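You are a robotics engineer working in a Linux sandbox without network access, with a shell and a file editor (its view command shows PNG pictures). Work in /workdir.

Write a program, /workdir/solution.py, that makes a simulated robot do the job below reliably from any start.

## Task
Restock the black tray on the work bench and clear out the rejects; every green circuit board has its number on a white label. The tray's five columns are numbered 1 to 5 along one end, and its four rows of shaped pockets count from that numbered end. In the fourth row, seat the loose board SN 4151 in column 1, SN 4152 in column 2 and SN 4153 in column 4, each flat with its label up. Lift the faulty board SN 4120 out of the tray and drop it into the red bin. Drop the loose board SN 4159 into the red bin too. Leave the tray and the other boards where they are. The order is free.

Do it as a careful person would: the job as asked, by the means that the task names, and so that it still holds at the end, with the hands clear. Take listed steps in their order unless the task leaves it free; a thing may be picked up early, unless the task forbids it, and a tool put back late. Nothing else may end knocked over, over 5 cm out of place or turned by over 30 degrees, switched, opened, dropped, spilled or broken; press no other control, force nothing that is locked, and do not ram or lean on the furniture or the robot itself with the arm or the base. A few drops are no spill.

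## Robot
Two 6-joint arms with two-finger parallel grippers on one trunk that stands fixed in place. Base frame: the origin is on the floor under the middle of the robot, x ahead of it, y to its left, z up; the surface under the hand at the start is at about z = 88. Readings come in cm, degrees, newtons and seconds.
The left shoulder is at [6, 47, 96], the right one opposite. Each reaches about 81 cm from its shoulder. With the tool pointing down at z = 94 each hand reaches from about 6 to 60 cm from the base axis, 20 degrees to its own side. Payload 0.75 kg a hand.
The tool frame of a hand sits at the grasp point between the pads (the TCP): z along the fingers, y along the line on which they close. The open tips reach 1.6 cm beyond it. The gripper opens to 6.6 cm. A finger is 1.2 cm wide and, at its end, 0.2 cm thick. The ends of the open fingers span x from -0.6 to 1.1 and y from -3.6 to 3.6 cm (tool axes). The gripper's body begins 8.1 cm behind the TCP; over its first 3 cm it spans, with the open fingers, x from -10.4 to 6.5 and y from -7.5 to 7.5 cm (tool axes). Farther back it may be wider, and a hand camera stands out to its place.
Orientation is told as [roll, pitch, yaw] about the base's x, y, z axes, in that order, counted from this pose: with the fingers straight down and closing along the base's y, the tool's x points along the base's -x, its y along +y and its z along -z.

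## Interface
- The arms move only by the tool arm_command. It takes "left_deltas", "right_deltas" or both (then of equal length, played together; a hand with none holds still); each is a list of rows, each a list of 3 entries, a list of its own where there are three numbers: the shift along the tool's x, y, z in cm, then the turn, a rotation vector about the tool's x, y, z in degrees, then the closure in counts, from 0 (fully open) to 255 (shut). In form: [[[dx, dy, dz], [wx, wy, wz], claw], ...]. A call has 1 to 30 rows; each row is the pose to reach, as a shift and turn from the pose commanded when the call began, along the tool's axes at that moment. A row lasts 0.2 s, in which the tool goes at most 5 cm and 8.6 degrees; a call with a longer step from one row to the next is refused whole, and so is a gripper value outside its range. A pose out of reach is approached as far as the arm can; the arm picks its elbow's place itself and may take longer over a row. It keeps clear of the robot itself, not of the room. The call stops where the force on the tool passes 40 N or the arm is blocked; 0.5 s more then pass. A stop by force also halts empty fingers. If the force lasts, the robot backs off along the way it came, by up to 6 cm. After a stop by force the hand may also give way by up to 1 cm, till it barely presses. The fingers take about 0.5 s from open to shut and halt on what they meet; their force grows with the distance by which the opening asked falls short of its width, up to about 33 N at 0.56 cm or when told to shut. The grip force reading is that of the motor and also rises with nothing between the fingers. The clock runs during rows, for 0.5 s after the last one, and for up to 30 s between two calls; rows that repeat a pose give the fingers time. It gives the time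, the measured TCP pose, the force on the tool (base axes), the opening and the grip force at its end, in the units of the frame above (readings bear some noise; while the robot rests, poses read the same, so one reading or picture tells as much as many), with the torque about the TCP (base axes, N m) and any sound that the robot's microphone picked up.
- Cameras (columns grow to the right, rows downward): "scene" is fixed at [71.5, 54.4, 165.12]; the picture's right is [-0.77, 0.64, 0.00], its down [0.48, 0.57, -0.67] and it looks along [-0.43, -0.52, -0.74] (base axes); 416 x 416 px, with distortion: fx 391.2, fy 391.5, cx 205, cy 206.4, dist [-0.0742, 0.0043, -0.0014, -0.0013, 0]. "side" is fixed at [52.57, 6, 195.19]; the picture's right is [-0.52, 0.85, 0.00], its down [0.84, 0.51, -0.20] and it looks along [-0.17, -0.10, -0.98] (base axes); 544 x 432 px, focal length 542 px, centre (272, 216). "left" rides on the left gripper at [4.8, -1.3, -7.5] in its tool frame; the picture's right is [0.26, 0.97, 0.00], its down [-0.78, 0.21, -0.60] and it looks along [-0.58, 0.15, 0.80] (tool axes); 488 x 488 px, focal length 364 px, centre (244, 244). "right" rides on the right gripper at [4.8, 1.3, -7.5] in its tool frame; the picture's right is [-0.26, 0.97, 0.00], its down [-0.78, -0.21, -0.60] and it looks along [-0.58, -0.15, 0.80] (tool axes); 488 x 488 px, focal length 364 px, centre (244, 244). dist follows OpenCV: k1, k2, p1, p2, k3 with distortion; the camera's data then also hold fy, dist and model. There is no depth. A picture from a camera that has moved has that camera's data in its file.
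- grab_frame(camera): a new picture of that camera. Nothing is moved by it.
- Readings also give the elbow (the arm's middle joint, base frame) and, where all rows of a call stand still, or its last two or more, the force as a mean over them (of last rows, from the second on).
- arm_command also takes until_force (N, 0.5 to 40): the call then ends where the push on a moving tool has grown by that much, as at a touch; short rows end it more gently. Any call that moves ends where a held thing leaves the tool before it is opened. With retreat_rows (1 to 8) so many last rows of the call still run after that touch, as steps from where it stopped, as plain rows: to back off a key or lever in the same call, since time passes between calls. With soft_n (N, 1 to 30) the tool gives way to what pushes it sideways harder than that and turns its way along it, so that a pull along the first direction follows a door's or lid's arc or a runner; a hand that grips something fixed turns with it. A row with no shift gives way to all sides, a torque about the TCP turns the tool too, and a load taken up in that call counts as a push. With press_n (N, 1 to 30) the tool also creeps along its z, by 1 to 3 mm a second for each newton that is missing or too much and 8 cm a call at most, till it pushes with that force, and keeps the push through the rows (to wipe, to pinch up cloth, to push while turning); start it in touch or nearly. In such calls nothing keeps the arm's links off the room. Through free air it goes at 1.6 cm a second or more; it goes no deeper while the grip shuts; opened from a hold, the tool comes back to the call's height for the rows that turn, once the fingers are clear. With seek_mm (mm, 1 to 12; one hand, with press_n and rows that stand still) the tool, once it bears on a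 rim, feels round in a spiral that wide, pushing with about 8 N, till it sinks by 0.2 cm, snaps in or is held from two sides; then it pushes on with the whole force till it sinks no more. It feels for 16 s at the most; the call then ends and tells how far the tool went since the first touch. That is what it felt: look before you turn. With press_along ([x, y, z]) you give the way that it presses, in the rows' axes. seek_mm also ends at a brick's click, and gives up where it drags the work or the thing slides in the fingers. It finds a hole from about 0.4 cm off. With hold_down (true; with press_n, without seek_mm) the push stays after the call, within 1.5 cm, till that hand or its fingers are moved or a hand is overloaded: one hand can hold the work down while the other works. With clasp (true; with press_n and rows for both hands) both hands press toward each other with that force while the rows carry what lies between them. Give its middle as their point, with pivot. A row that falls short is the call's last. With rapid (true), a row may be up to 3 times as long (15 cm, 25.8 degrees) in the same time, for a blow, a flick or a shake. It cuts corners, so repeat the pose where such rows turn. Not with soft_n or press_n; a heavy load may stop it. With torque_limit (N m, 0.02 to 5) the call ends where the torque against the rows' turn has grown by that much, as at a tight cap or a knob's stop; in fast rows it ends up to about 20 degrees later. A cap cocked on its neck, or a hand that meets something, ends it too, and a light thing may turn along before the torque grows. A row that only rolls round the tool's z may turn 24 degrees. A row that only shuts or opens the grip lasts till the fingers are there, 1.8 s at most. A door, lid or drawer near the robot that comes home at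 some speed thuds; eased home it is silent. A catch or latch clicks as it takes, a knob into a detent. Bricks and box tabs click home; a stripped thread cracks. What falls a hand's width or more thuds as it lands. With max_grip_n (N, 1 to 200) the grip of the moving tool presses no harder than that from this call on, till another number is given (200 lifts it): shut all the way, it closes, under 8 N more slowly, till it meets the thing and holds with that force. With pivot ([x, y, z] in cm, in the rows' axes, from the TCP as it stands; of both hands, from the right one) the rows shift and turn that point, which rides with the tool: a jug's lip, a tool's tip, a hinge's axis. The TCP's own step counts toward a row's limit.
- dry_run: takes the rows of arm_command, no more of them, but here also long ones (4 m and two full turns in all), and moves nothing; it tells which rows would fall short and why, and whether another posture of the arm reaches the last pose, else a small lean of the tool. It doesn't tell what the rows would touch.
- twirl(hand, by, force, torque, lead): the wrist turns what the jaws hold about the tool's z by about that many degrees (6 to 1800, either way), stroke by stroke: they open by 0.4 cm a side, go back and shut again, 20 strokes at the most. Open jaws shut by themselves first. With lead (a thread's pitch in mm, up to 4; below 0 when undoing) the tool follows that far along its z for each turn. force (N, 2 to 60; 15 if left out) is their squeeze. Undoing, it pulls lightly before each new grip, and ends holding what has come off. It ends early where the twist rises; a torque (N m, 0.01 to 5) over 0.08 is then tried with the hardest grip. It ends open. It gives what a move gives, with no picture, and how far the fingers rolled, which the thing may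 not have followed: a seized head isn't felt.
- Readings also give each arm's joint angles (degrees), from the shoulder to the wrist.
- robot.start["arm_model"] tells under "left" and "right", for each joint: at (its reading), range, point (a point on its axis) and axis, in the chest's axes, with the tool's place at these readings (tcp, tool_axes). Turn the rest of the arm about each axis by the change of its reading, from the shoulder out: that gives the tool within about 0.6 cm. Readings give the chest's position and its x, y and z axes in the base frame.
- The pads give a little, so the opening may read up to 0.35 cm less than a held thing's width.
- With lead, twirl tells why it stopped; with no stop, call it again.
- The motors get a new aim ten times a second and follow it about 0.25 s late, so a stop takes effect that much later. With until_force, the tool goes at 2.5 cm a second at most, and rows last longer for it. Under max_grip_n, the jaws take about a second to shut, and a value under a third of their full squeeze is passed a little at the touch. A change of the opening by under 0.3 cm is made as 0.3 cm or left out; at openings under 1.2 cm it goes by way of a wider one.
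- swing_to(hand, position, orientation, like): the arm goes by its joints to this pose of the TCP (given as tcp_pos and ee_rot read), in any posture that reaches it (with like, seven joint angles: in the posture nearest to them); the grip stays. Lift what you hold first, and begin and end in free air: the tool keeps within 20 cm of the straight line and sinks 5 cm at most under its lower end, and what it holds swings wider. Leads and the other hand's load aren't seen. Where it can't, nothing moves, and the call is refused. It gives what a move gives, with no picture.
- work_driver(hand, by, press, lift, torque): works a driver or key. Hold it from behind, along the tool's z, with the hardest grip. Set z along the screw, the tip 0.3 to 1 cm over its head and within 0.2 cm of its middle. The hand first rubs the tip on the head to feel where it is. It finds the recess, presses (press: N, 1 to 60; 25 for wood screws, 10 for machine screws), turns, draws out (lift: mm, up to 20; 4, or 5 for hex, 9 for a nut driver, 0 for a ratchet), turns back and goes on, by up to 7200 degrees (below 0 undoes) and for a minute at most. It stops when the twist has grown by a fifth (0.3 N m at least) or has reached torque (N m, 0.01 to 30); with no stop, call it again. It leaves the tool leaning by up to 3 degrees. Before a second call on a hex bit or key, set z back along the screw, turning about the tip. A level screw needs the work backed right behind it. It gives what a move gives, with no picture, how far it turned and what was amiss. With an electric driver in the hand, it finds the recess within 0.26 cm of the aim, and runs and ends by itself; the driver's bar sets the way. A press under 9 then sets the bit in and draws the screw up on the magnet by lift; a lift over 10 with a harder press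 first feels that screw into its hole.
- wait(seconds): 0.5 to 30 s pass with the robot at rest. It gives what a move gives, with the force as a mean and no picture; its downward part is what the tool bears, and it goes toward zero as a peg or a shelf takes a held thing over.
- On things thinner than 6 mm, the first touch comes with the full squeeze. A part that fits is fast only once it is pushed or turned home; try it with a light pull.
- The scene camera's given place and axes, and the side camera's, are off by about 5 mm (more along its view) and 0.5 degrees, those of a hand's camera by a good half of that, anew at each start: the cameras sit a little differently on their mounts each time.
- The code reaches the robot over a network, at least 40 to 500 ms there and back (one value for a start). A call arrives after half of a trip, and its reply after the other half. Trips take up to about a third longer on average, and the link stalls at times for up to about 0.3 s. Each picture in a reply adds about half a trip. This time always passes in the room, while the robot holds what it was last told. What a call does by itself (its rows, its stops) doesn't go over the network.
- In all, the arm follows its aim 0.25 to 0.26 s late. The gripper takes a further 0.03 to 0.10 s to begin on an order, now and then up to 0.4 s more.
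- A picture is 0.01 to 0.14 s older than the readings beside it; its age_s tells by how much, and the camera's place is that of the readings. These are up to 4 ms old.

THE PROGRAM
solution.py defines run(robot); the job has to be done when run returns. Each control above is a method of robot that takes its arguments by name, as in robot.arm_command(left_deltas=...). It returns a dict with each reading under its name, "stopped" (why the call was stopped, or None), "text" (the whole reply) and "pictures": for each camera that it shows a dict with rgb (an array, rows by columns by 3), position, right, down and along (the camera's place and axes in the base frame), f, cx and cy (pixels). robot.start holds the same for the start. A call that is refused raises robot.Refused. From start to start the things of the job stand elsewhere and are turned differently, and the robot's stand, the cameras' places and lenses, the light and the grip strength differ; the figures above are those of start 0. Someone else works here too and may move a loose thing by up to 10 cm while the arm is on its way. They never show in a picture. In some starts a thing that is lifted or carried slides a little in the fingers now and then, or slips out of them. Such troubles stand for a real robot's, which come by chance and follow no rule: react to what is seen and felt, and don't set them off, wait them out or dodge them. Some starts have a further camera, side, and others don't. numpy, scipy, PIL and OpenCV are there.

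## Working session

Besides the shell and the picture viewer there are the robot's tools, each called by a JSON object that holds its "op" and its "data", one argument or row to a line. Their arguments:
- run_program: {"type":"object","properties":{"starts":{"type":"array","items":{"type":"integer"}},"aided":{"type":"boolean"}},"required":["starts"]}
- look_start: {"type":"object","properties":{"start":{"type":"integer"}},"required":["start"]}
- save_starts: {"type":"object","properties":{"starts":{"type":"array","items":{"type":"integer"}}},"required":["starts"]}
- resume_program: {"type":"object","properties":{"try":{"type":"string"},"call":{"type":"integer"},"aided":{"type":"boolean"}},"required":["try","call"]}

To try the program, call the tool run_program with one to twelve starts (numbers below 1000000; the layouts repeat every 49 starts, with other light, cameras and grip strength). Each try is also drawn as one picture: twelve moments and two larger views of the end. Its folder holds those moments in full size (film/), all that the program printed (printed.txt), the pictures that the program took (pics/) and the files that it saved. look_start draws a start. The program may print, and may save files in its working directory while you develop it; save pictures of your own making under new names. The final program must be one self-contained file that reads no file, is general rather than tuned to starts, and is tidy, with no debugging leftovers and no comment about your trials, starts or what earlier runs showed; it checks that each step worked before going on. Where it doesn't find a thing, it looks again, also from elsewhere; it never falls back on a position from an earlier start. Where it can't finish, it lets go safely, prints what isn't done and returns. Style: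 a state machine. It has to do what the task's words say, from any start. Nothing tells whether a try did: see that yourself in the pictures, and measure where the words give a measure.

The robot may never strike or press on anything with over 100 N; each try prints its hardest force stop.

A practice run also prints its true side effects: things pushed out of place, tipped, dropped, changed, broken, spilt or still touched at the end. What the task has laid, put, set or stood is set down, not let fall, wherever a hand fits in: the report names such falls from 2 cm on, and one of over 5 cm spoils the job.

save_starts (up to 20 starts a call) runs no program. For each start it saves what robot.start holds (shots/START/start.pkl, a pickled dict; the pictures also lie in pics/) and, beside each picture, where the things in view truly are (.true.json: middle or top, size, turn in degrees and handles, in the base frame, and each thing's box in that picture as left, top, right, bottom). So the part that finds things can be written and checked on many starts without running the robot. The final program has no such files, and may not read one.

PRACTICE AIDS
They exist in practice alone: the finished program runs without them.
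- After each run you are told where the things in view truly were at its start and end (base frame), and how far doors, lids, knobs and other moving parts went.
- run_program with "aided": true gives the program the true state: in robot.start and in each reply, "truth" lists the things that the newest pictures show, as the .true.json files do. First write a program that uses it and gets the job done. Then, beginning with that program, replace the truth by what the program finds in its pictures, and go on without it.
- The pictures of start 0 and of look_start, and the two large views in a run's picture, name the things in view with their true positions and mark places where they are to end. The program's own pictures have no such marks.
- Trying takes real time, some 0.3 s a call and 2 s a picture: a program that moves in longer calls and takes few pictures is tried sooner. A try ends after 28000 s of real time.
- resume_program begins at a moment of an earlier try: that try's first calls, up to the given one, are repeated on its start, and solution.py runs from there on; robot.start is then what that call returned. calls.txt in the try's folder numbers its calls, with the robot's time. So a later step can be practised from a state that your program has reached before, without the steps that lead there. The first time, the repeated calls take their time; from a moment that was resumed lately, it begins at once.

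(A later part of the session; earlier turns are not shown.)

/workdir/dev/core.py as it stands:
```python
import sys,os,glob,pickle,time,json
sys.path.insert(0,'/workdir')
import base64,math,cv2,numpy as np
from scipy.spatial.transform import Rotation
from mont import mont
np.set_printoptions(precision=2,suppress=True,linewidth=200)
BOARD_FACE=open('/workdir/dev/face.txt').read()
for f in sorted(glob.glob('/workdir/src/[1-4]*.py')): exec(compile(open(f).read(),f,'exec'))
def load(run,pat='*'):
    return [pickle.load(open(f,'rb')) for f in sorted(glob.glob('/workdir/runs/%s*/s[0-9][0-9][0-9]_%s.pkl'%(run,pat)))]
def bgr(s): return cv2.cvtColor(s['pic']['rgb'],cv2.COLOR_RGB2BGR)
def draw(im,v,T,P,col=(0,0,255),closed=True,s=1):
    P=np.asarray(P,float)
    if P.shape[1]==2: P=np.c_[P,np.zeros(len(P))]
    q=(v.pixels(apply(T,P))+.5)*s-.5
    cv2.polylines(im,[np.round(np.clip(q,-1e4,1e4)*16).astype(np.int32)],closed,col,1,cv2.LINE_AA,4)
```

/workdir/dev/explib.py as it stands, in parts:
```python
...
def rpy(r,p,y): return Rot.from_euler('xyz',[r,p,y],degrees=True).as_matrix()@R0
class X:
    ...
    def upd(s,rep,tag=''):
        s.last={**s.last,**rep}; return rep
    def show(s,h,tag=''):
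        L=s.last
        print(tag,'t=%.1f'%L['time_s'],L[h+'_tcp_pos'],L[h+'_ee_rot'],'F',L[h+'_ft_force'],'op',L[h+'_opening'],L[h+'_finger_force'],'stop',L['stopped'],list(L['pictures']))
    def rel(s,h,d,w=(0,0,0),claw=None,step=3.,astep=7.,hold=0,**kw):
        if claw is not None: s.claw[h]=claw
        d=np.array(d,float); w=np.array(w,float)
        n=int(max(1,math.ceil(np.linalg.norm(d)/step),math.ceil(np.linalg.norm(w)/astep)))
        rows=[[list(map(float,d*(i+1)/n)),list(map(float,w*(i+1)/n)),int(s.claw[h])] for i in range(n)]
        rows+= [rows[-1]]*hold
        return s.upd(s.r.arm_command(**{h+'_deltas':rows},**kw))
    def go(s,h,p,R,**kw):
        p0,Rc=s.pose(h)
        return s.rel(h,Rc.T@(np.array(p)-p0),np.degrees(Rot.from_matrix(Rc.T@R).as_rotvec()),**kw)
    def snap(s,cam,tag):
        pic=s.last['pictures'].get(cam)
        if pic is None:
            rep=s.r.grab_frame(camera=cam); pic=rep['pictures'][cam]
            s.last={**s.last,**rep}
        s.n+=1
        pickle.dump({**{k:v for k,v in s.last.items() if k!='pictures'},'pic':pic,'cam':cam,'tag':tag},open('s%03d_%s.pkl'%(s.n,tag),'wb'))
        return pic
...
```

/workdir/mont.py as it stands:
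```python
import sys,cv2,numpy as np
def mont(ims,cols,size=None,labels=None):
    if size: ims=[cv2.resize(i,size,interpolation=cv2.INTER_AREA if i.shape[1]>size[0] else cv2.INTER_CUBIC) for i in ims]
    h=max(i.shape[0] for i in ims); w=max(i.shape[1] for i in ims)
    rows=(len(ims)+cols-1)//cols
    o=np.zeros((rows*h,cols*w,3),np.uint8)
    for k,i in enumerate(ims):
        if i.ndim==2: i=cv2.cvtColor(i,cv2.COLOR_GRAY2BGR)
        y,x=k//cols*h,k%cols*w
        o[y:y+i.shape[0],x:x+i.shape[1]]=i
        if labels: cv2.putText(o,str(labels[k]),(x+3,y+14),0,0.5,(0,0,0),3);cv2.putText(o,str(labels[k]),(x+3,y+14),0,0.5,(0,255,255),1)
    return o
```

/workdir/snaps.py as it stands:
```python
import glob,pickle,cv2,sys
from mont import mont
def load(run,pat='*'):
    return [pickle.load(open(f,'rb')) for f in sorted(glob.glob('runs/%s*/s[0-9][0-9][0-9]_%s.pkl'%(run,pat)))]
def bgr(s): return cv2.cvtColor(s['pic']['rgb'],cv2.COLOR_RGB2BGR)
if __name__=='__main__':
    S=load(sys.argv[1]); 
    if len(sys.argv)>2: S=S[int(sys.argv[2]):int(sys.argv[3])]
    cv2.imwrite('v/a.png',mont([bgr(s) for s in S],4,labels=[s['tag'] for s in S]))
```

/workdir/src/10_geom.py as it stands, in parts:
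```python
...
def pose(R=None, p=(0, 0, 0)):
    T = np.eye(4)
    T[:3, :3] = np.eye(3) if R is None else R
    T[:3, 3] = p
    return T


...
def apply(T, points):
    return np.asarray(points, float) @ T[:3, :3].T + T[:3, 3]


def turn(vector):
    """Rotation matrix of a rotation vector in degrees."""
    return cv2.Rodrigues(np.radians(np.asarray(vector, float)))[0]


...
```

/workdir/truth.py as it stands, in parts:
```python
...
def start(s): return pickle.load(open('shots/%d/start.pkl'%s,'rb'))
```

```bash
cd /workdir; cat > dev/e3.py <<'E'
def run(robot):
    x=X(robot); idx=[0,1,3,4,5,6]
    T=robot.start['truth']; T=T['things'] if isinstance(T,dict) else T
    d4=[t for t in T if t['name'].endswith('D4')][0]['top']; d4=np.array(d4)
    log=[]
    def fk(h,q):
        M=robot.start['arm_model'][h]; R=np.eye(3); p=np.zeros(3)
        for i in idx:
            Ri=Rot.from_rotvec(np.array(M['axis'][i])*(q[i]-M['at'][i]),degrees=True).as_matrix(); c=np.array(M['point'][i])
            p=p+R@(c-Ri@c); R=R@Ri
        return p+R@np.array(M['tcp'])+[0,0,96],R@np.array(M['tool_axes']).T
    for h,sg,y0 in (('left',1,d4[1]),('right',-1,d4[1]-18)):
        other='right' if h=='left' else 'left'
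        x.go(other,[25,-sg*38,112],rpy(0,0,0),hold=2,claw=0)
        for k,(dx,dy,z,pitch,yaw) in enumerate([(-8,0,115,10,0),(-3,0,108,25,0),(-3,3*sg,101,25,0),(-5,0,100,0,0),(-3,0,101,20,-45),(-3,0,101,20,-90),(-3,0,99,0,-90),(-3,0,97,0,-90)]):
            R=rpy(0,pitch,yaw)
            for i in range(2): x.go(h,[d4[0]+dx,y0+dy,z],R,hold=2,claw=190 if k>5 else 0)
            x.show(h); x.snap(h,'T%s%d'%(h[0],k))
        x.go(h,[d4[0]-3,y0,102],rpy(0,0,-90),hold=3)
        q=np.array(x.last[h+'_joint angles']); off=np.zeros(7)
        unit=np.array([.2,.3,0,.4,.4,.4,.3])
        for s in [1]*6+[-1]*12+[1]*9+[-3]*3+[3]*3:
            p0,Ra=fk(h,q+off); off=off+s*unit; p1,Rb=fk(h,q+off)
            rep=x.rel(h,Ra.T@(p1-p0),Rot.from_matrix(Ra.T@Rb).as_rotvec(degrees=True),hold=1)
            log.append((h,q,off.copy(),{k:v for k,v in rep.items() if k not in('text','truth','pictures')}))
        for i in range(4):
            rep=robot.wait(seconds=2); log.append((h,q,off.copy(),{k:v for k,v in rep.items() if k not in('text','truth','pictures')}))
        x.upd(rep)
        x.go(h,[d4[0],y0,108],rpy(0,0,0),hold=0,claw=0)
        x.go(h,[d4[0]+8,sg*48,106],rpy(0,10,0),hold=2)
        for c in (0,100,190):
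            x.rel(h,[0,0,0],claw=c,hold=4); x.snap(h,'F%s%d'%(h[0],c))
    pickle.dump(log,open('fric.pkl','wb'))
E
cat dev/explib.py dev/e3.py > solution.py; sed -i "s/    T=robot.start\['truth'\]; T=T\['things'\] if isinstance(T,dict) else T/    T=robot.start['truth']/" solution.py
```

```text
(no output)
```

{"op": "run_program", "data": {
  "starts": [0,3,13],
  "aided": true
}}

```text
start 0: the program ran to its end; ended at 214 s after 142 calls; force stops 0; side effects: none; picture: runs/005_start0/film.png
truly, at the start (base frame, cm): circuit board middle [47.9, -28.1, 88.7], turned 88.0 degrees; bench tray pocket D1 top [32.6, -15.1, 91.1], turned 90.0 degrees; circuit board middle [40.4, -39.2, 88.7], turned 119.0 degrees; bench tray pocket D2 top [32.6, -7.8, 91.2], turned 90.0 degrees; circuit board middle [42.0, 25.6, 88.7], turned 90.0 degrees; bench tray pocket D4 top [32.6, 6.9, 91.3], turned 90.0 degrees; circuit board middle [32.6, 14.3, 92.0], turned 90.0 degrees; rework bin middle [29.5, 30.6, 91.0], turned -90.0 degrees; circuit board middle [42.0, 34.6, 88.7], turned 90.0 degrees; circuit board middle [32.6, -0.4, 91.9], turned 89.0 degrees; circuit board middle [43.9, -7.8, 91.9], turned 90.0 degrees; circuit board middle [43.8, 14.2, 92.0], turned 90.0 degrees; circuit board middle [43.8, 6.9, 92.0], turned 90.0 degrees; bench tray middle [50.0, -0.4, 91.9], turned 90.0 degrees; tester power switch middle [54.7, 26.0, 96.6], turned to 0.0 degrees (shut 0.0, open 90.0); circuit board middle [55.0, 14.2, 92.0], turned 90.0 degrees
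truly, at the end (base frame, cm): circuit board middle [47.9, -28.1, 88.7], turned 88.0 degrees; bench tray pocket D1 top [32.6, -15.1, 91.1], turned 90.0 degrees; circuit board middle [40.4, -39.2, 88.7], turned 119.0 degrees; bench tray pocket D2 top [32.6, -7.8, 91.2], turned 90.0 degrees; circuit board middle [42.0, 25.6, 88.7], turned 90.0 degrees; bench tray pocket D4 top [32.6, 6.9, 91.3], turned 90.0 degrees; circuit board middle [32.6, 14.3, 92.0], turned 90.0 degrees; rework bin middle [29.5, 30.6, 91.0], turned -90.0 degrees; circuit board middle [42.0, 34.6, 88.7], turned 90.0 degrees; drive switch middle [39.5, -53.5, 90.9], turned to 0.0 degrees (shut 0.0, open 90.0); clamp switch middle [39.5, -61.0, 90.9], turned to 0.0 degrees (shut 0.0, open 90.0); white near button middle [29.4, -53.0, 90.4], slid to -0.0 (shut 0.0, open 0.4); black far button middle [29.4, -58.0, 90.4], slid to -0.0 (shut 0.0, open 0.4); red stop button middle [30.5, -69.5, 91.8], slid to 0.0 (shut 0.0, open 0.7); red air valve middle [49.5, -76.6, 94.6], turned to 0.0 degrees (shut 0.0, open 90.0); green start button middle [54.5, 44.0, 96.1], slid to -0.0 (shut 0.0, open 0.4)
truly, parts that move: tester power switch turns from 0 (shut) to 90 (open) degrees: 0 at the start, 0 to 0 on the way, 0 at the end; white near button slides from 0 (shut) to 4 (open) mm: -0 at the start, -0 to -0 on the way, -0 at the end; black far button slides from 0 (shut) to 4 (open) mm: -0 at the start, -0 to -0 on the way, -0 at the end; drive switch turns from 0 (shut) to 90 (open) degrees: 0 at the start, 0 to 0 on the way, 0 at the end; clamp switch turns from 0 (shut) to 90 (open) degrees: 0 at the start, 0 to 0 on the way, 0 at the end; green start button slides from 0 (shut) to 4 (open) mm: -0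 at the start, -0 to -0 on the way, -0 at the end; red stop button slides from 0 (shut) to 7 (open) mm: 0 at the start, 0 to 0 on the way, 0 at the end; red air valve turns from 0 (shut) to 90 (open) degrees: 0 at the start, 0 to 0 on the way, 0 at the end
 t=7.0 [24.57, 6.96, 115.25] [-0.6, 9.6, 0.0] F [1.5, -2.1, 8.4] op 6.6 0.1 stop None []
 t=10.8 [29.73, 6.72, 106.82] [1.2, 26.0, 0.6] F [17.4, -23.0, 11.4] op 6.6 0.0 stop None []
 t=14.7 [29.58, 9.96, 101.02] [-0.2, 24.8, 0.1] F [6.2, -9.2, -1.6] op 6.6 0.2 stop None []
 t=18.7 [27.55, 6.87, 99.99] [0.1, -0.4, 0.2] F [10.9, -20.9, 5.0] op 6.6 0.0 stop None []
 t=23.5 [29.66, 6.95, 100.97] [0.1, 20.0, -45.3] F [-16.8, 25.3, -10.0] op 6.6 0.0 stop None []
 t=28.2 [29.67, 6.91, 101.0] [0.0, 20.1, -89.9] F [12.2, -23.4, 3.9] op 6.6 0.1 stop None []
 t=32.0 [29.5, 7.01, 99.26] [0.1, -0.4, -90.1] F [-1.6, 2.4, -6.1] op 1.68 0.0 stop None []
 t=35.5 [29.73, 7.03, 97.41] [0.3, -0.3, -90.0] F [-5.2, 10.3, -1.9] op 1.68 0.1 stop None []
 t=114.5 [24.56, -11.06, 114.94] [0.1, 10.5, 0.1] F [-10.7, -18.9, -16.0] op 6.6 0.0 stop None []
 t=118.3 [29.57, -11.02, 108.02] [-0.1, 24.9, 0.2] F [-0.2, 1.0, 4.6] op 6.6 0.0 stop None []
 t=122.2 [29.7, -14.21, 101.01] [-0.1, 25.0, -0.1] F [13.4, 12.0, 2.5] op 6.6 0.0 stop None []
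 t=126.3 [27.58, -11.19, 100.17] [0.2, -0.4, 0.2] F [4.2, 4.6, -1.8] op 6.6 0.0 stop None []
 t=131.1 [29.62, -11.13, 101.29] [0.3, 20.3, -45.2] F [-2.1, -1.7, 1.1] op 6.6 0.0 stop None []
 t=135.7 [29.64, -11.19, 100.85] [-0.1, 19.8, -90.1] F [11.0, 12.2, 2.5] op 6.6 0.0 stop None []
 t=139.6 [29.52, -11.1, 99.02] [0.1, -0.1, -89.8] F [-10.6, -14.6, -4.6] op 1.68 0.1 stop None []
 t=143.1 [29.68, -10.99, 96.96] [0.1, -0.1, -90.2] F [1.2, 2.0, 5.0] op 1.68 0.1 stop None []

start 3: the program ran to its end; ended at 207 s after 142 calls; force stops 0; side effects: none; picture: runs/005_start3/film.png
truly, at the start (base frame, cm): circuit board middle [41.0, -41.5, 88.7], turned -47.0 degrees; bench tray pocket D1 top [32.6, -16.4, 91.1], turned 90.0 degrees; circuit board middle [28.6, -39.9, 88.7], turned 120.0 degrees; bench tray pocket D2 top [32.6, -9.1, 91.1], turned 90.0 degrees; circuit board middle [42.0, 24.3, 88.7], turned 90.0 degrees; bench tray pocket D4 top [32.6, 5.6, 91.1], turned 90.0 degrees; circuit board middle [32.6, 13.0, 91.8], turned 90.0 degrees; rework bin middle [29.5, 29.3, 91.0], turned -90.0 degrees; circuit board middle [42.0, 33.3, 88.7], turned 90.0 degrees; circuit board middle [32.6, -1.7, 91.8], turned 90.0 degrees; circuit board middle [43.8, 13.0, 91.8], turned 90.0 degrees; circuit board middle [43.9, -9.1, 91.8], turned 90.0 degrees; circuit board middle [43.8, 5.7, 91.8], turned 90.0 degrees; circuit board middle [55.0, 13.0, 91.8], turned 90.0 degrees; bench tray middle [50.0, -1.7, 91.7], turned 90.0 degrees; tester power switch middle [54.7, 26.0, 96.6], turned to 0.0 degrees (shut 0.0, open 90.0)
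truly, at the end (base frame, cm): circuit board middle [41.0, -41.5, 88.7], turned -47.0 degrees; bench tray pocket D1 top [32.6, -16.4, 91.1], turned 90.0 degrees; circuit board middle [28.6, -39.9, 88.7], turned 120.0 degrees; bench tray pocket D2 top [32.6, -9.1, 91.1], turned 90.0 degrees; circuit board middle [42.0, 24.3, 88.7], turned 90.0 degrees; bench tray pocket D4 top [32.6, 5.6, 91.1], turned 90.0 degrees; circuit board middle [32.6, 13.0, 91.8], turned 90.0 degrees; rework bin middle [29.5, 29.3, 91.0], turned -90.0 degrees; circuit board middle [42.0, 33.3, 88.7], turned 90.0 degrees; drive switch middle [39.5, -53.5, 90.9], turned to 0.0 degrees (shut 0.0, open 90.0); white near button middle [29.4, -53.0, 90.4], slid to -0.0 (shut 0.0, open 0.4); clamp switch middle [39.5, -61.0, 90.9], turned to 0.0 degrees (shut 0.0, open 90.0); black far button middle [29.4, -58.0, 90.4], slid to -0.0 (shut 0.0, open 0.4); red stop button middle [30.5, -69.5, 91.8], slid to 0.0 (shut 0.0, open 0.7); green start button middle [54.5, 44.0, 96.1], slid to -0.0 (shut 0.0, open 0.4); tester power switch middle [54.7, 26.0, 96.6], turned to 0.0 degrees (shut 0.0, open 90.0)
truly, parts that move: tester power switch turns from 0 (shut) to 90 (open) degrees: 0 at the start, 0 to 0 on the way, 0 at the end; white near button slides from 0 (shut) to 4 (open) mm: -0 at the start, -0 to -0 on the way, -0 at the end; black far button slides from 0 (shut) to 4 (open) mm: -0 at the start, -0 to -0 on the way, -0 at the end; drive switch turns from 0 (shut) to 90 (open) degrees: 0 at the start, 0 to 0 on the way, 0 at the end; clamp switch turns from 0 (shut) to 90 (open) degrees: 0 at the start, 0 to 0 on the way, 0 at the end; green start button slides from 0 (shut) to 4 (open)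 mm: -0 at the start, -0 to -0 on the way, -0 at the end; red stop button slides from 0 (shut) to 7 (open) mm: 0 at the start, 0 to 0 on the way, 0 at the end; yellow read button slides from 0 (shut) to 4 (open) mm: -0 at the start, -0 to -0 on the way, -0 at the end
 t=5.4 [24.77, 6.43, 114.91] [-0.4, 8.4, 0.0] F [-10.8, 21.0, -16.1] op 6.6 0.1 stop None []
 t=8.8 [29.32, 5.62, 107.77] [-0.4, 25.5, -0.1] F [-16.3, 18.1, -10.7] op 6.6 0.0 stop None []
 t=12.5 [29.65, 8.67, 101.01] [0.1, 24.6, 0.1] F [12.1, -13.7, 1.1] op 6.6 0.0 stop None []
 t=16.5 [27.6, 5.59, 100.03] [0.1, -0.4, 0.2] F [4.8, -10.0, -1.3] op 6.6 0.0 stop None []
 t=21.3 [29.58, 5.62, 101.12] [-0.3, 19.9, -45.2] F [-9.5, 14.6, -4.3] op 6.6 0.0 stop None []
 t=25.9 [29.64, 5.63, 101.01] [0.0, 20.0, -90.0] F [13.3, -23.9, 4.9] op 6.6 0.1 stop None []
 t=29.6 [29.61, 5.59, 99.22] [0.1, -0.2, -90.2] F [8.3, -15.8, 4.8] op 1.72 0.1 stop None []
 t=33.0 [29.59, 5.63, 97.26] [0.3, -0.6, -90.0] F [-3.7, 5.5, -3.5] op 1.72 0.0 stop None []
 t=109.8 [24.65, -12.39, 115.02] [-0.2, 9.8, -0.2] F [-8.5, -16.9, -14.9] op 6.6 0.1 stop None []
 t=113.5 [29.52, -12.33, 108.11] [0.3, 25.1, 0.4] F [1.2, 2.9, 6.9] op 6.6 0.0 stop None []
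 t=117.3 [29.61, -15.45, 100.99] [-0.1, 24.7, -0.1] F [13.8, 14.3, 4.5] op 6.6 0.0 stop None []
 t=121.3 [27.59, -12.49, 100.0] [0.0, -0.2, 0.0] F [10.4, 17.2, 2.5] op 6.6 0.0 stop None []
 t=126.1 [29.68, -12.44, 101.42] [0.9, 20.1, -45.2] F [-3.0, -4.2, 0.0] op 6.6 0.0 stop None []
 t=130.7 [29.59, -12.41, 100.98] [-0.1, 19.7, -90.2] F [11.8, 12.0, 2.5] op 6.6 0.1 stop None []
 t=134.4 [29.56, -12.41, 98.98] [0.1, 0.0, -90.0] F [-9.4, -14.2, -6.7] op 1.73 0.0 stop None []
 t=137.8 [29.57, -12.42, 96.94] [0.2, -0.2, -90.0] F [1.6, 2.7, 6.0] op 1.73 0.1 stop None []

start 13: the program ran to its end; ended at 192 s after 142 calls; force stops 0; side effects: none; picture: runs/005_start13/film.png
truly, at the start (base frame, cm): circuit board middle [43.0, -29.6, 88.7], turned 90.0 degrees; bench tray pocket D1 top [32.6, -18.3, 91.1], turned 90.0 degrees; circuit board middle [43.0, -39.3, 88.7], turned 110.0 degrees; bench tray pocket D2 top [32.6, -11.0, 91.1], turned 90.0 degrees; circuit board middle [42.0, 22.4, 88.7], turned 90.0 degrees; bench tray pocket D4 top [32.6, 3.7, 91.1], turned 90.0 degrees; circuit board middle [32.6, 11.1, 91.8], turned 90.0 degrees; rework bin middle [28.7, 30.4, 91.0], turned -77.0 degrees; circuit board middle [42.0, 31.4, 88.7], turned 90.0 degrees; circuit board middle [32.6, -3.6, 91.8], turned 90.0 degrees; circuit board middle [43.8, 11.1, 91.8], turned 90.0 degrees; circuit board middle [43.8, -11.0, 91.8], turned 90.0 degrees; circuit board middle [43.8, 3.8, 91.8], turned 90.0 degrees; bench tray middle [50.0, -3.6, 91.7], turned 90.0 degrees; circuit board middle [55.0, 11.1, 91.8], turned 90.0 degrees; tester power switch middle [54.7, 26.0, 96.6], turned to 0.0 degrees (shut 0.0, open 90.0)
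truly, at the end (base frame, cm): circuit board middle [43.0, -29.6, 88.7], turned 90.0 degrees; bench tray pocket D1 top [32.6, -18.3, 91.1], turned 90.0 degrees; circuit board middle [43.0, -39.3, 88.7], turned 110.0 degrees; bench tray pocket D2 top [32.6, -11.0, 91.1], turned 90.0 degrees; circuit board middle [42.0, 22.4, 88.7], turned 90.0 degrees; bench tray pocket D4 top [32.6, 3.7, 91.1], turned 90.0 degrees; circuit board middle [32.6, 11.1, 91.8], turned 90.0 degrees; rework bin middle [28.7, 30.4, 91.0], turned -77.0 degrees; circuit board middle [42.0, 31.4, 88.7], turned 90.0 degrees; drive switch middle [39.5, -53.5, 90.9], turned to 0.0 degrees (shut 0.0, open 90.0); white near button middle [29.4, -53.0, 90.4], slid to -0.0 (shut 0.0, open 0.4); clamp switch middle [39.5, -61.0, 90.9], turned to 0.0 degrees (shut 0.0, open 90.0); black far button middle [29.4, -58.0, 90.4], slid to -0.0 (shut 0.0, open 0.4); red stop button middle [30.5, -69.5, 91.8], slid to 0.0 (shut 0.0, open 0.7); green start button middle [54.5, 44.0, 96.1], slid to -0.0 (shut 0.0, open 0.4); circuit board middle [55.0, -18.3, 91.8], turned 89.0 degrees
truly, parts that move: tester power switch turns from 0 (shut) to 90 (open) degrees: 0 at the start, 0 to 0 on the way, 0 at the end; white near button slides from 0 (shut) to 4 (open) mm: -0 at the start, -0 to -0 on the way, -0 at the end; black far button slides from 0 (shut) to 4 (open) mm: -0 at the start, -0 to -0 on the way, -0 at the end; drive switch turns from 0 (shut) to 90 (open) degrees: 0 at the start, 0 to 0 on the way, 0 at the end; clamp switch turns from 0 (shut) to 90 (open) degrees: 0 at the start, 0 to 0 on the way, 0 at the end; green start button slides from 0 (shut) to 4 (open) mm: -0 at the start, -0 to -0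 on the way, -0 at the end; red stop button slides from 0 (shut) to 7 (open) mm: 0 at the start, 0 to 0 on the way, 0 at the end; test probes slides from 0 (shut) to 3 (open) mm: -0 at the start, -0 to -0 on the way, -0 at the end
 t=5.3 [24.95, 5.98, 114.77] [-0.5, 6.9, 0.2] F [3.3, -5.8, 9.3] op 6.6 0.1 stop None []
 t=7.8 [27.0, 5.06, 111.22] [-0.8, 16.1, -0.1] F [-2.1, 1.2, 2.6] op 6.6 0.0 stop None []
 t=11.5 [29.63, 6.62, 99.99] [0.7, 25.7, 0.4] F [17.5, -23.5, 4.1] op 6.6 0.1 stop None []
 t=15.1 [27.49, 3.82, 100.01] [0.1, -0.1, 0.0] F [-2.4, 3.7, -8.0] op 6.6 0.0 stop None []
 t=19.0 [29.35, 3.46, 101.18] [-0.4, 17.9, -43.4] F [5.3, -12.0, -0.7] op 6.6 0.0 stop None []
 t=22.9 [29.53, 3.79, 101.47] [0.2, 19.7, -90.3] F [-7.4, 17.5, -11.6] op 6.6 0.1 stop None []
 t=26.3 [29.49, 3.64, 98.99] [0.0, -0.3, -90.0] F [11.8, -22.3, 4.0] op 1.65 0.0 stop None []
 t=29.4 [29.69, 3.79, 97.34] [0.2, -0.5, -90.0] F [4.2, -7.7, 0.4] op 1.65 0.0 stop None []
 t=101.2 [24.57, -14.24, 115.0] [-0.1, 10.2, 0.3] F [-9.2, -15.4, -13.9] op 6.6 0.0 stop None []
 t=104.8 [29.63, -14.18, 108.08] [0.3, 25.1, 0.3] F [-4.2, -2.2, 0.3] op 6.6 0.1 stop None []
 t=108.3 [29.58, -17.61, 100.81] [-0.5, 25.1, -0.5] F [7.2, 5.2, -1.7] op 6.6 0.1 stop None []
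 t=112.0 [27.58, -14.34, 99.94] [-0.1, -0.5, -0.2] F [9.9, 13.0, 2.8] op 6.6 0.0 stop None []
 t=116.4 [29.63, -14.19, 100.88] [0.0, 20.3, -45.4] F [-4.3, -4.6, 1.3] op 6.6 0.0 stop None []
 t=120.7 [29.6, -14.36, 100.92] [0.0, 19.8, -90.0] F [11.9, 10.5, 3.3] op 6.6 0.0 stop None []
 t=124.1 [29.57, -14.27, 99.04] [0.2, -0.1, -90.1] F [-7.7, -14.3, -5.1] op 1.65 0.0 stop None []
 t=127.1 [29.55, -14.24, 96.89] [-0.1, -0.1, -90.0] F [0.3, 2.2, 6.4] op 1.65 0.0 stop None []
```

```bash
cd /workdir; cat > dev/t3.py <<'E'
from core import *
ims=[]
for run in ['005_start0','005_start3','005_start13']:
    L=pickle.load(open('runs/%s/fric.pkl'%run,'rb'))
    for h in ('left','right'):
        im=np.full((300,6*300,3),255,np.uint8)
        rows=[(off,np.array(r[h+'_joint angles'])-q) for hh,q,off,r in L if hh==h]
        o=np.array([a for a,b in rows]); m=np.array([b for a,b in rows])
        for k,j in enumerate([0,1,3,4,5,6]):
            e=o[:,j]-m[:,j]; x0=k*300
            for g in np.arange(-3,3.1,.5): cv2.line(im,(x0,int(150-g*45)),(x0+290,int(150-g*45)),(200,200,200) if g%1==0 else (240,240,240),1)
            for arr,col in ((o[:,j],(255,0,0)),(m[:,j],(0,0,255)),(e,(0,140,0))):
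                cv2.polylines(im,[np.c_[x0+5+np.arange(len(e))*7.5,150-arr*45].astype(np.int32)],False,col,1,cv2.LINE_AA)
            cv2.putText(im,'%s %s j%d'%(run[4:],h,j),(x0+5,12),0,.45,(0,0,0))
            print('%5.2f/%5.2f'%(e[:33].max(),e[:33].min()),end='  ')
        print(run,h,L[0 if h=='left' else -1][1]); ims.append(im)
cv2.imwrite('v/a.png',np.vstack(ims[:4]))
E
python3 dev/t3.py
```

```text
 0.20/-0.40   0.40/-2.40   1.40/-0.00   0.30/-0.40  -0.20/-1.20   0.10/-0.80  005_start0 left [ 59.6  21.9   0.   68.5   0.   90.1 -30.5]
 0.30/-0.30   1.60/-0.50   0.70/-1.00   0.50/-0.40   0.80/-0.10   0.70/-0.20  005_start0 right [ 56.5  15.4   0.   79.7   0.1  86.9 146.8]
 0.20/-0.30   0.70/-1.70   1.20/-0.10   0.30/-0.40   0.20/-0.60   0.20/-0.60  005_start3 left [ 60.2  24.    0.   64.    0.   92.2 -29.8]
 0.40/-0.10   1.50/-0.90   1.20/-0.10   0.10/-0.60   0.30/-0.80   0.50/-0.40  005_start3 right [ 55.8  13.2   0.   83.3  -0.1  85.4 145.7]
 0.00/-0.60   0.80/-2.00   2.00/ 0.20   0.30/-0.40   0.10/-1.00   0.30/-0.80  005_start13 left [ 61.2  27.6   0.   57.6  -0.2  94.4 -28.8]
 0.30/-0.30   2.30/-0.20   0.80/-0.50   0.50/-0.30   0.50/-0.50   0.60/-0.20  005_start13 right [ 54.1  10.5   0.   87.5   0.   84.1 144.1]
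```

View /workdir/v/a.png

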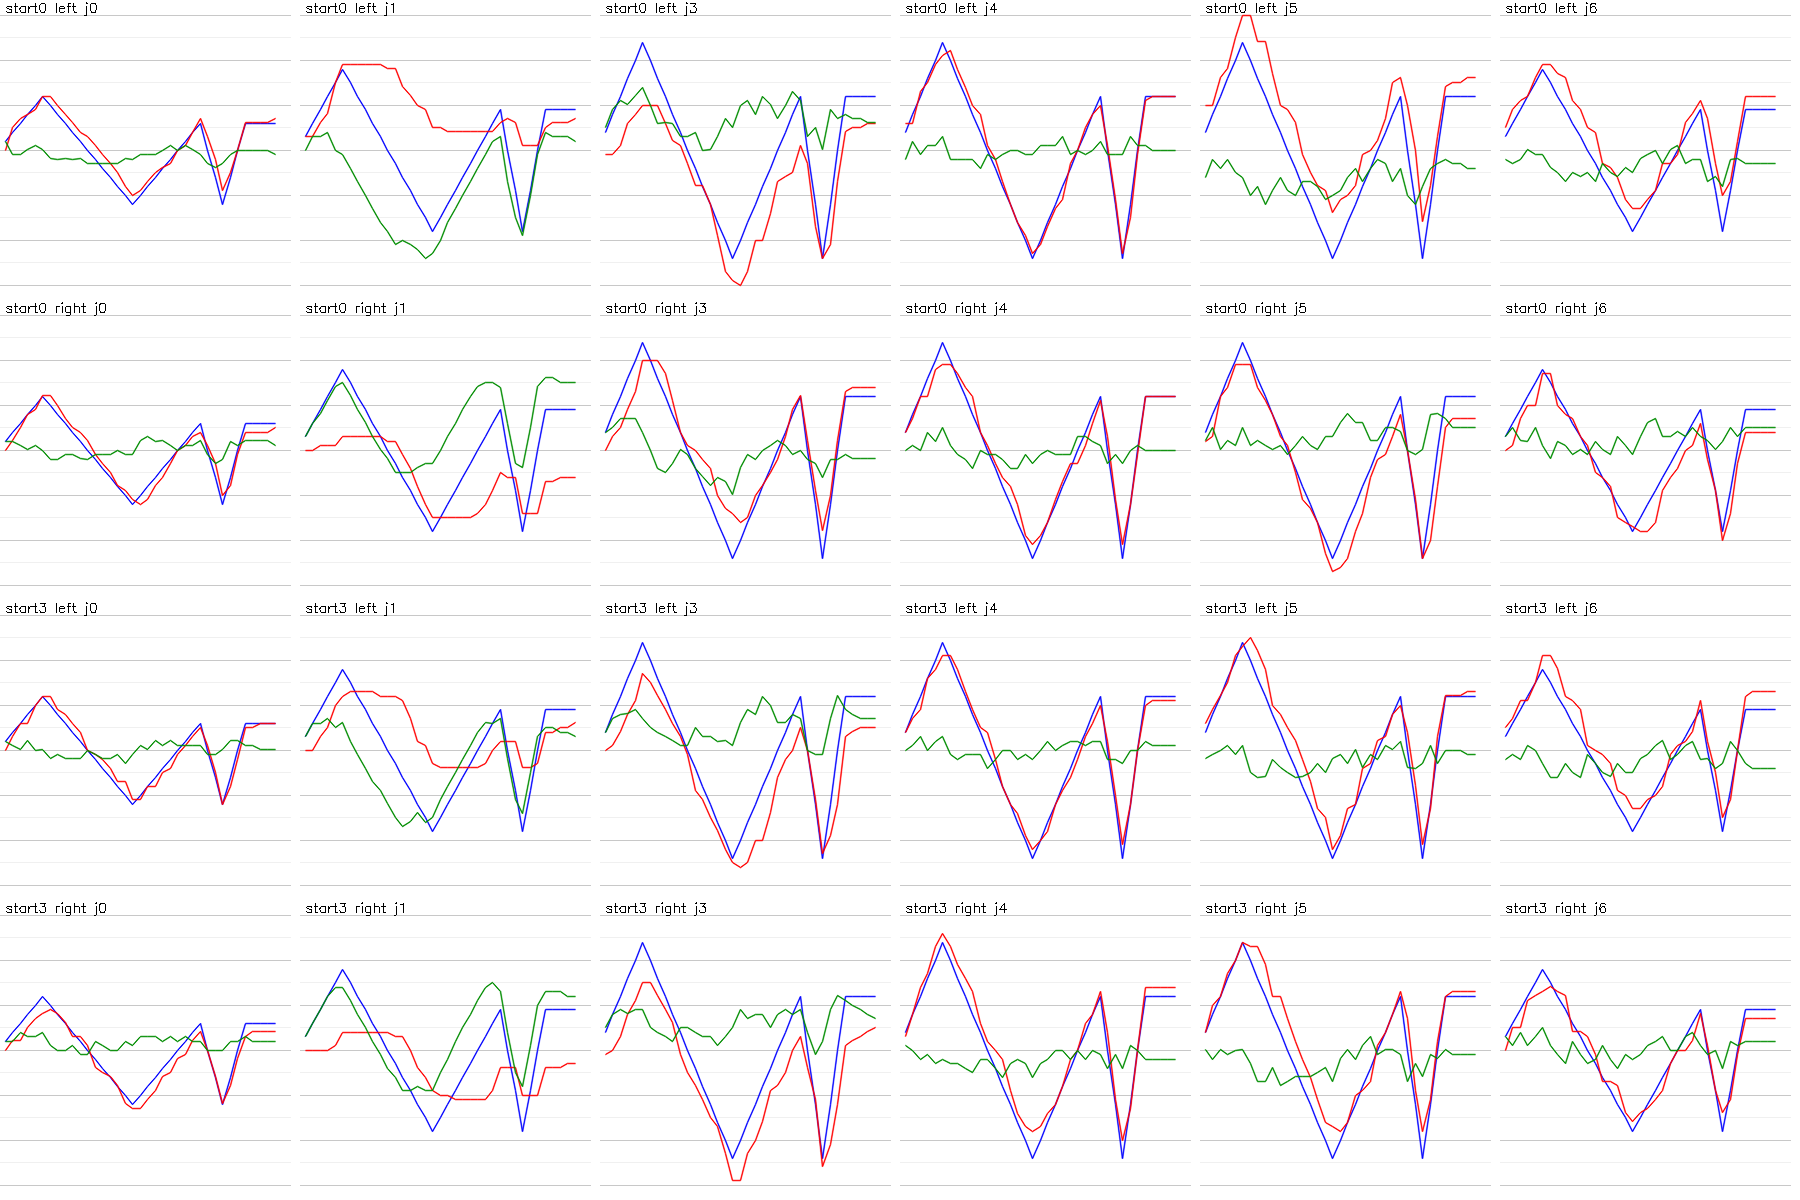

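```bash
cd /workdir; cat > dev/t4.py <<'E'
from core import *
idx=[0,1,3,4,5,6]
def jac(M,q):
    T=np.eye(4); A=[]
    for i in idx:
        a=np.array(M['axis'][i]); p=np.array(M['point'][i]); A.append((T[:3,:3]@a,apply(T,p)))
        R=turn(a*(q[i]-M['at'][i])); T=T@pose(R,p-R@p)
    t=apply(T,M['tcp']); return np.array([np.r_[np.cross(a,t-p)/100,a] for a,p in A]).T
ims=[]
for run in ['0','3','13']:
    L=pickle.load(open('runs/005_start%s/fric.pkl'%run,'rb')); st=pickle.load(open('shots/%s/start.pkl'%run,'rb'))
    for h in ('left','right'):
        M=st['arm_model'][h]
        rows=[(off,np.array(r[h+'_joint angles'])-q,jac(M,r[h+'_joint angles']).T@np.r_[r[h+'_ft_force'],r[h+'_ft_torque']]) for hh,q,off,r in L if hh==h]
        o,m,tau=[np.array(a) for a in zip(*rows)]
        for k,j in enumerate(idx):
            e=o[:,j]-m[:,j]; c=np.polyfit(e,tau[:,k],1); print('k%5.2f sd%.2f[%5.2f %5.2f]'%(c[0],np.std(np.polyval(c,e)-tau[:,k]),tau[:,k].min(),tau[:,k].max()),end=' ')
        print()
        if run=='0': print(np.c_[o[:,1],m[:,1],tau[:,1],o[:,3],m[:,3],tau[:,2]].T.round(1))
E
python3 dev/t4.py; python3 -c "
from snaps import *
S=load('005_start3'); S=[s for s in S if s['tag'] in 'Tl0 Tl2 Tl5 Tl7 Tr0 Tr2 Tr5 Tr7 Fl0 Fl190 Fr0 Fr190'.split()]
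cv2.imwrite('v/a.png',mont([bgr(s) for s in S],4,labels=[s['tag'] for s in S]))"
```

```text
k-1.40 sd0.26[-0.48  0.76] k-1.86 sd1.26[-2.56  4.06] k-3.58 sd2.11[-4.79  6.78] k-0.86 sd0.16[-0.33  0.40] k-1.89 sd1.39[-3.39  3.93] k-0.11 sd0.03[-0.06  0.06] 
[[ 0.3  0.6  0.9  1.2  1.5  1.8  1.5  1.2  0.9  0.6  0.3 -0.  -0.3 -0.6 -0.9 -1.2 -1.5 -1.8 -1.5 -1.2 -0.9 -0.6 -0.3 -0.   0.3  0.6  0.9  0.  -0.9 -1.8 -0.9  0.   0.9  0.9  0.9  0.9  0.9]
 [ 0.3  0.3  0.6  0.8  1.5  1.9  1.9  1.9  1.9  1.9  1.9  1.8  1.8  1.4  1.2  1.   0.9  0.5  0.5  0.4  0.4  0.4  0.4  0.4  0.4  0.4  0.6  0.7  0.6  0.1  0.1  0.1  0.5  0.6  0.6  0.6  0.7]
 [ 2.7 -2.4 -2.  -2.4 -1.5 -1.8 -0.5  1.   2.7  1.4  1.9  2.3  3.3  2.4  4.1  3.6  2.8  3.2  1.9 -0.1 -0.4 -0.4 -2.1 -2.3 -1.9 -1.9 -2.6  2.3  3.2  2.8 -1.7 -1.1 -1.7 -1.2 -1.4 -1.  -0.5]
 [ 0.4  0.8  1.2  1.6  2.   2.4  2.   1.6  1.2  0.8  0.4  0.  -0.4 -0.8 -1.2 -1.6 -2.  -2.4 -2.  -1.6 -1.2 -0.8 -0.4 -0.   0.4  0.8  1.2 -0.  -1.2 -2.4 -1.2  0.   1.2  1.2  1.2  1.2  1.2]
 [-0.1 -0.1  0.1  0.6  0.8  1.   1.   1.   0.6  0.2  0.1 -0.3 -0.8 -0.8 -1.2 -1.9 -2.7 -2.9 -3.  -2.7 -2.  -2.  -1.4 -0.7 -0.6 -0.5  0.1 -0.3 -1.7 -2.4 -2.1 -0.7  0.4  0.5  0.5  0.6  0.6]
 [ 6.8 -2.4 -0.8 -2.1 -0.2 -0.8  0.7  1.6  5.1  1.3  0.4  0.4  2.1 -0.1  2.4  1.9  0.4  1.4  0.6 -3.2 -3.  -2.  -4.3 -4.1 -2.7 -1.2 -2.2  3.5  3.1  0.3 -4.8 -1.3 -0.7 -0.1  0.1  0.3  1. ]]
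k-1.44 sd0.25[-0.68  0.59] k-2.08 sd1.03[-2.11  4.06] k-3.75 sd1.86[-4.79  4.35] k-0.70 sd0.17[-0.43  0.38] k-2.76 sd1.11[-3.26  2.45] k-0.14 sd0.03[-0.09  0.07] 
[[ 0.3  0.6  0.9  1.2  1.5  1.8  1.5  1.2  0.9  0.6  0.3 -0.  -0.3 -0.6 -0.9 -1.2 -1.5 -1.8 -1.5 -1.2 -0.9 -0.6 -0.3 -0.   0.3  0.6  0.9  0.  -0.9 -1.8 -0.9  0.   0.9  0.9  0.9  0.9  0.9]
 [ 0.   0.   0.1  0.1  0.1  0.3  0.3  0.3  0.3  0.3  0.3  0.2  0.2 -0.1 -0.4 -0.8 -1.2 -1.5 -1.5 -1.5 -1.5 -1.5 -1.5 -1.4 -1.2 -0.9 -0.5 -0.6 -0.6 -1.4 -1.4 -1.4 -0.7 -0.7 -0.6 -0.6 -0.6]
 [-0.4 -1.6 -1.3 -1.8 -2.1 -2.1 -0.4  0.4  2.   2.2  0.8  2.9  2.5  3.6  3.4  3.2  2.3  4.1  1.5 -0.9 -0.8 -1.6 -0.9 -1.3 -0.8 -0.2 -0.4  1.2  2.9  2.7 -1.2 -1.8 -0.8 -0.4 -0.8 -0.8 -0.8]
 [ 0.4  0.8  1.2  1.6  2.   2.4  2.   1.6  1.2  0.8  0.4  0.  -0.4 -0.8 -1.2 -1.6 -2.  -2.4 -2.  -1.6 -1.2 -0.8 -0.4 -0.   0.4  0.8  1.2 -0.  -1.2 -2.4 -1.2  0.   1.2  1.2  1.2  1.2  1.2]
 [ 0.   0.3  0.5  0.9  1.3  2.   2.   2.   1.7  1.1  0.4  0.1  0.  -0.2 -0.4 -1.  -1.3 -1.4 -1.6 -1.5 -1.  -0.8 -0.5 -0.2  0.3  0.9  1.2  0.2 -0.9 -1.8 -1.   0.2  1.3  1.4  1.4  1.4  1.4]
 [-1.6 -4.1 -2.7 -2.6 -2.2 -2.3  1.1  2.2  4.3  4.1  0.   3.5  1.   2.9  2.5  2.   0.9  3.  -0.2 -4.1 -2.2 -3.5 -0.6  0.1  0.6  1.3  1.   1.8  3.4  2.2 -4.8 -2.5  0.2  0.7  0.4  0.4  0.6]]
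k-1.09 sd0.26[-0.59  0.64] k-1.86 sd1.23[-2.22  3.47] k-3.95 sd1.88[-4.84  5.53] k-0.95 sd0.17[-0.41  0.40] k-2.94 sd1.25[-3.78  3.27] k-0.08 sd0.03[-0.07  0.07] 
k-1.46 sd0.23[-0.53  0.61] k-2.20 sd1.03[-2.71  3.49] k-6.42 sd1.66[-4.15  4.54] k-0.72 sd0.18[-0.36  0.42] k-3.05 sd0.95[-3.24  2.63] k-0.07 sd0.03[-0.08  0.07] 
k-1.61 sd0.27[-0.85  0.68] k-1.57 sd1.66[-2.85  3.97] k-2.67 sd2.87[-4.89  5.45] k-0.92 sd0.20[-0.47  0.41] k-3.45 sd1.79[-3.96  4.11] k-0.11 sd0.02[-0.06  0.07] 
k-1.49 sd0.23[-0.55  0.68] k-1.86 sd0.92[-2.16  3.03] k-3.40 sd2.03[-4.40  4.11] k-1.33 sd0.16[-0.38  0.56] k-1.83 sd1.06[-2.98  1.99] k-0.12 sd0.03[-0.07  0.08] 
```

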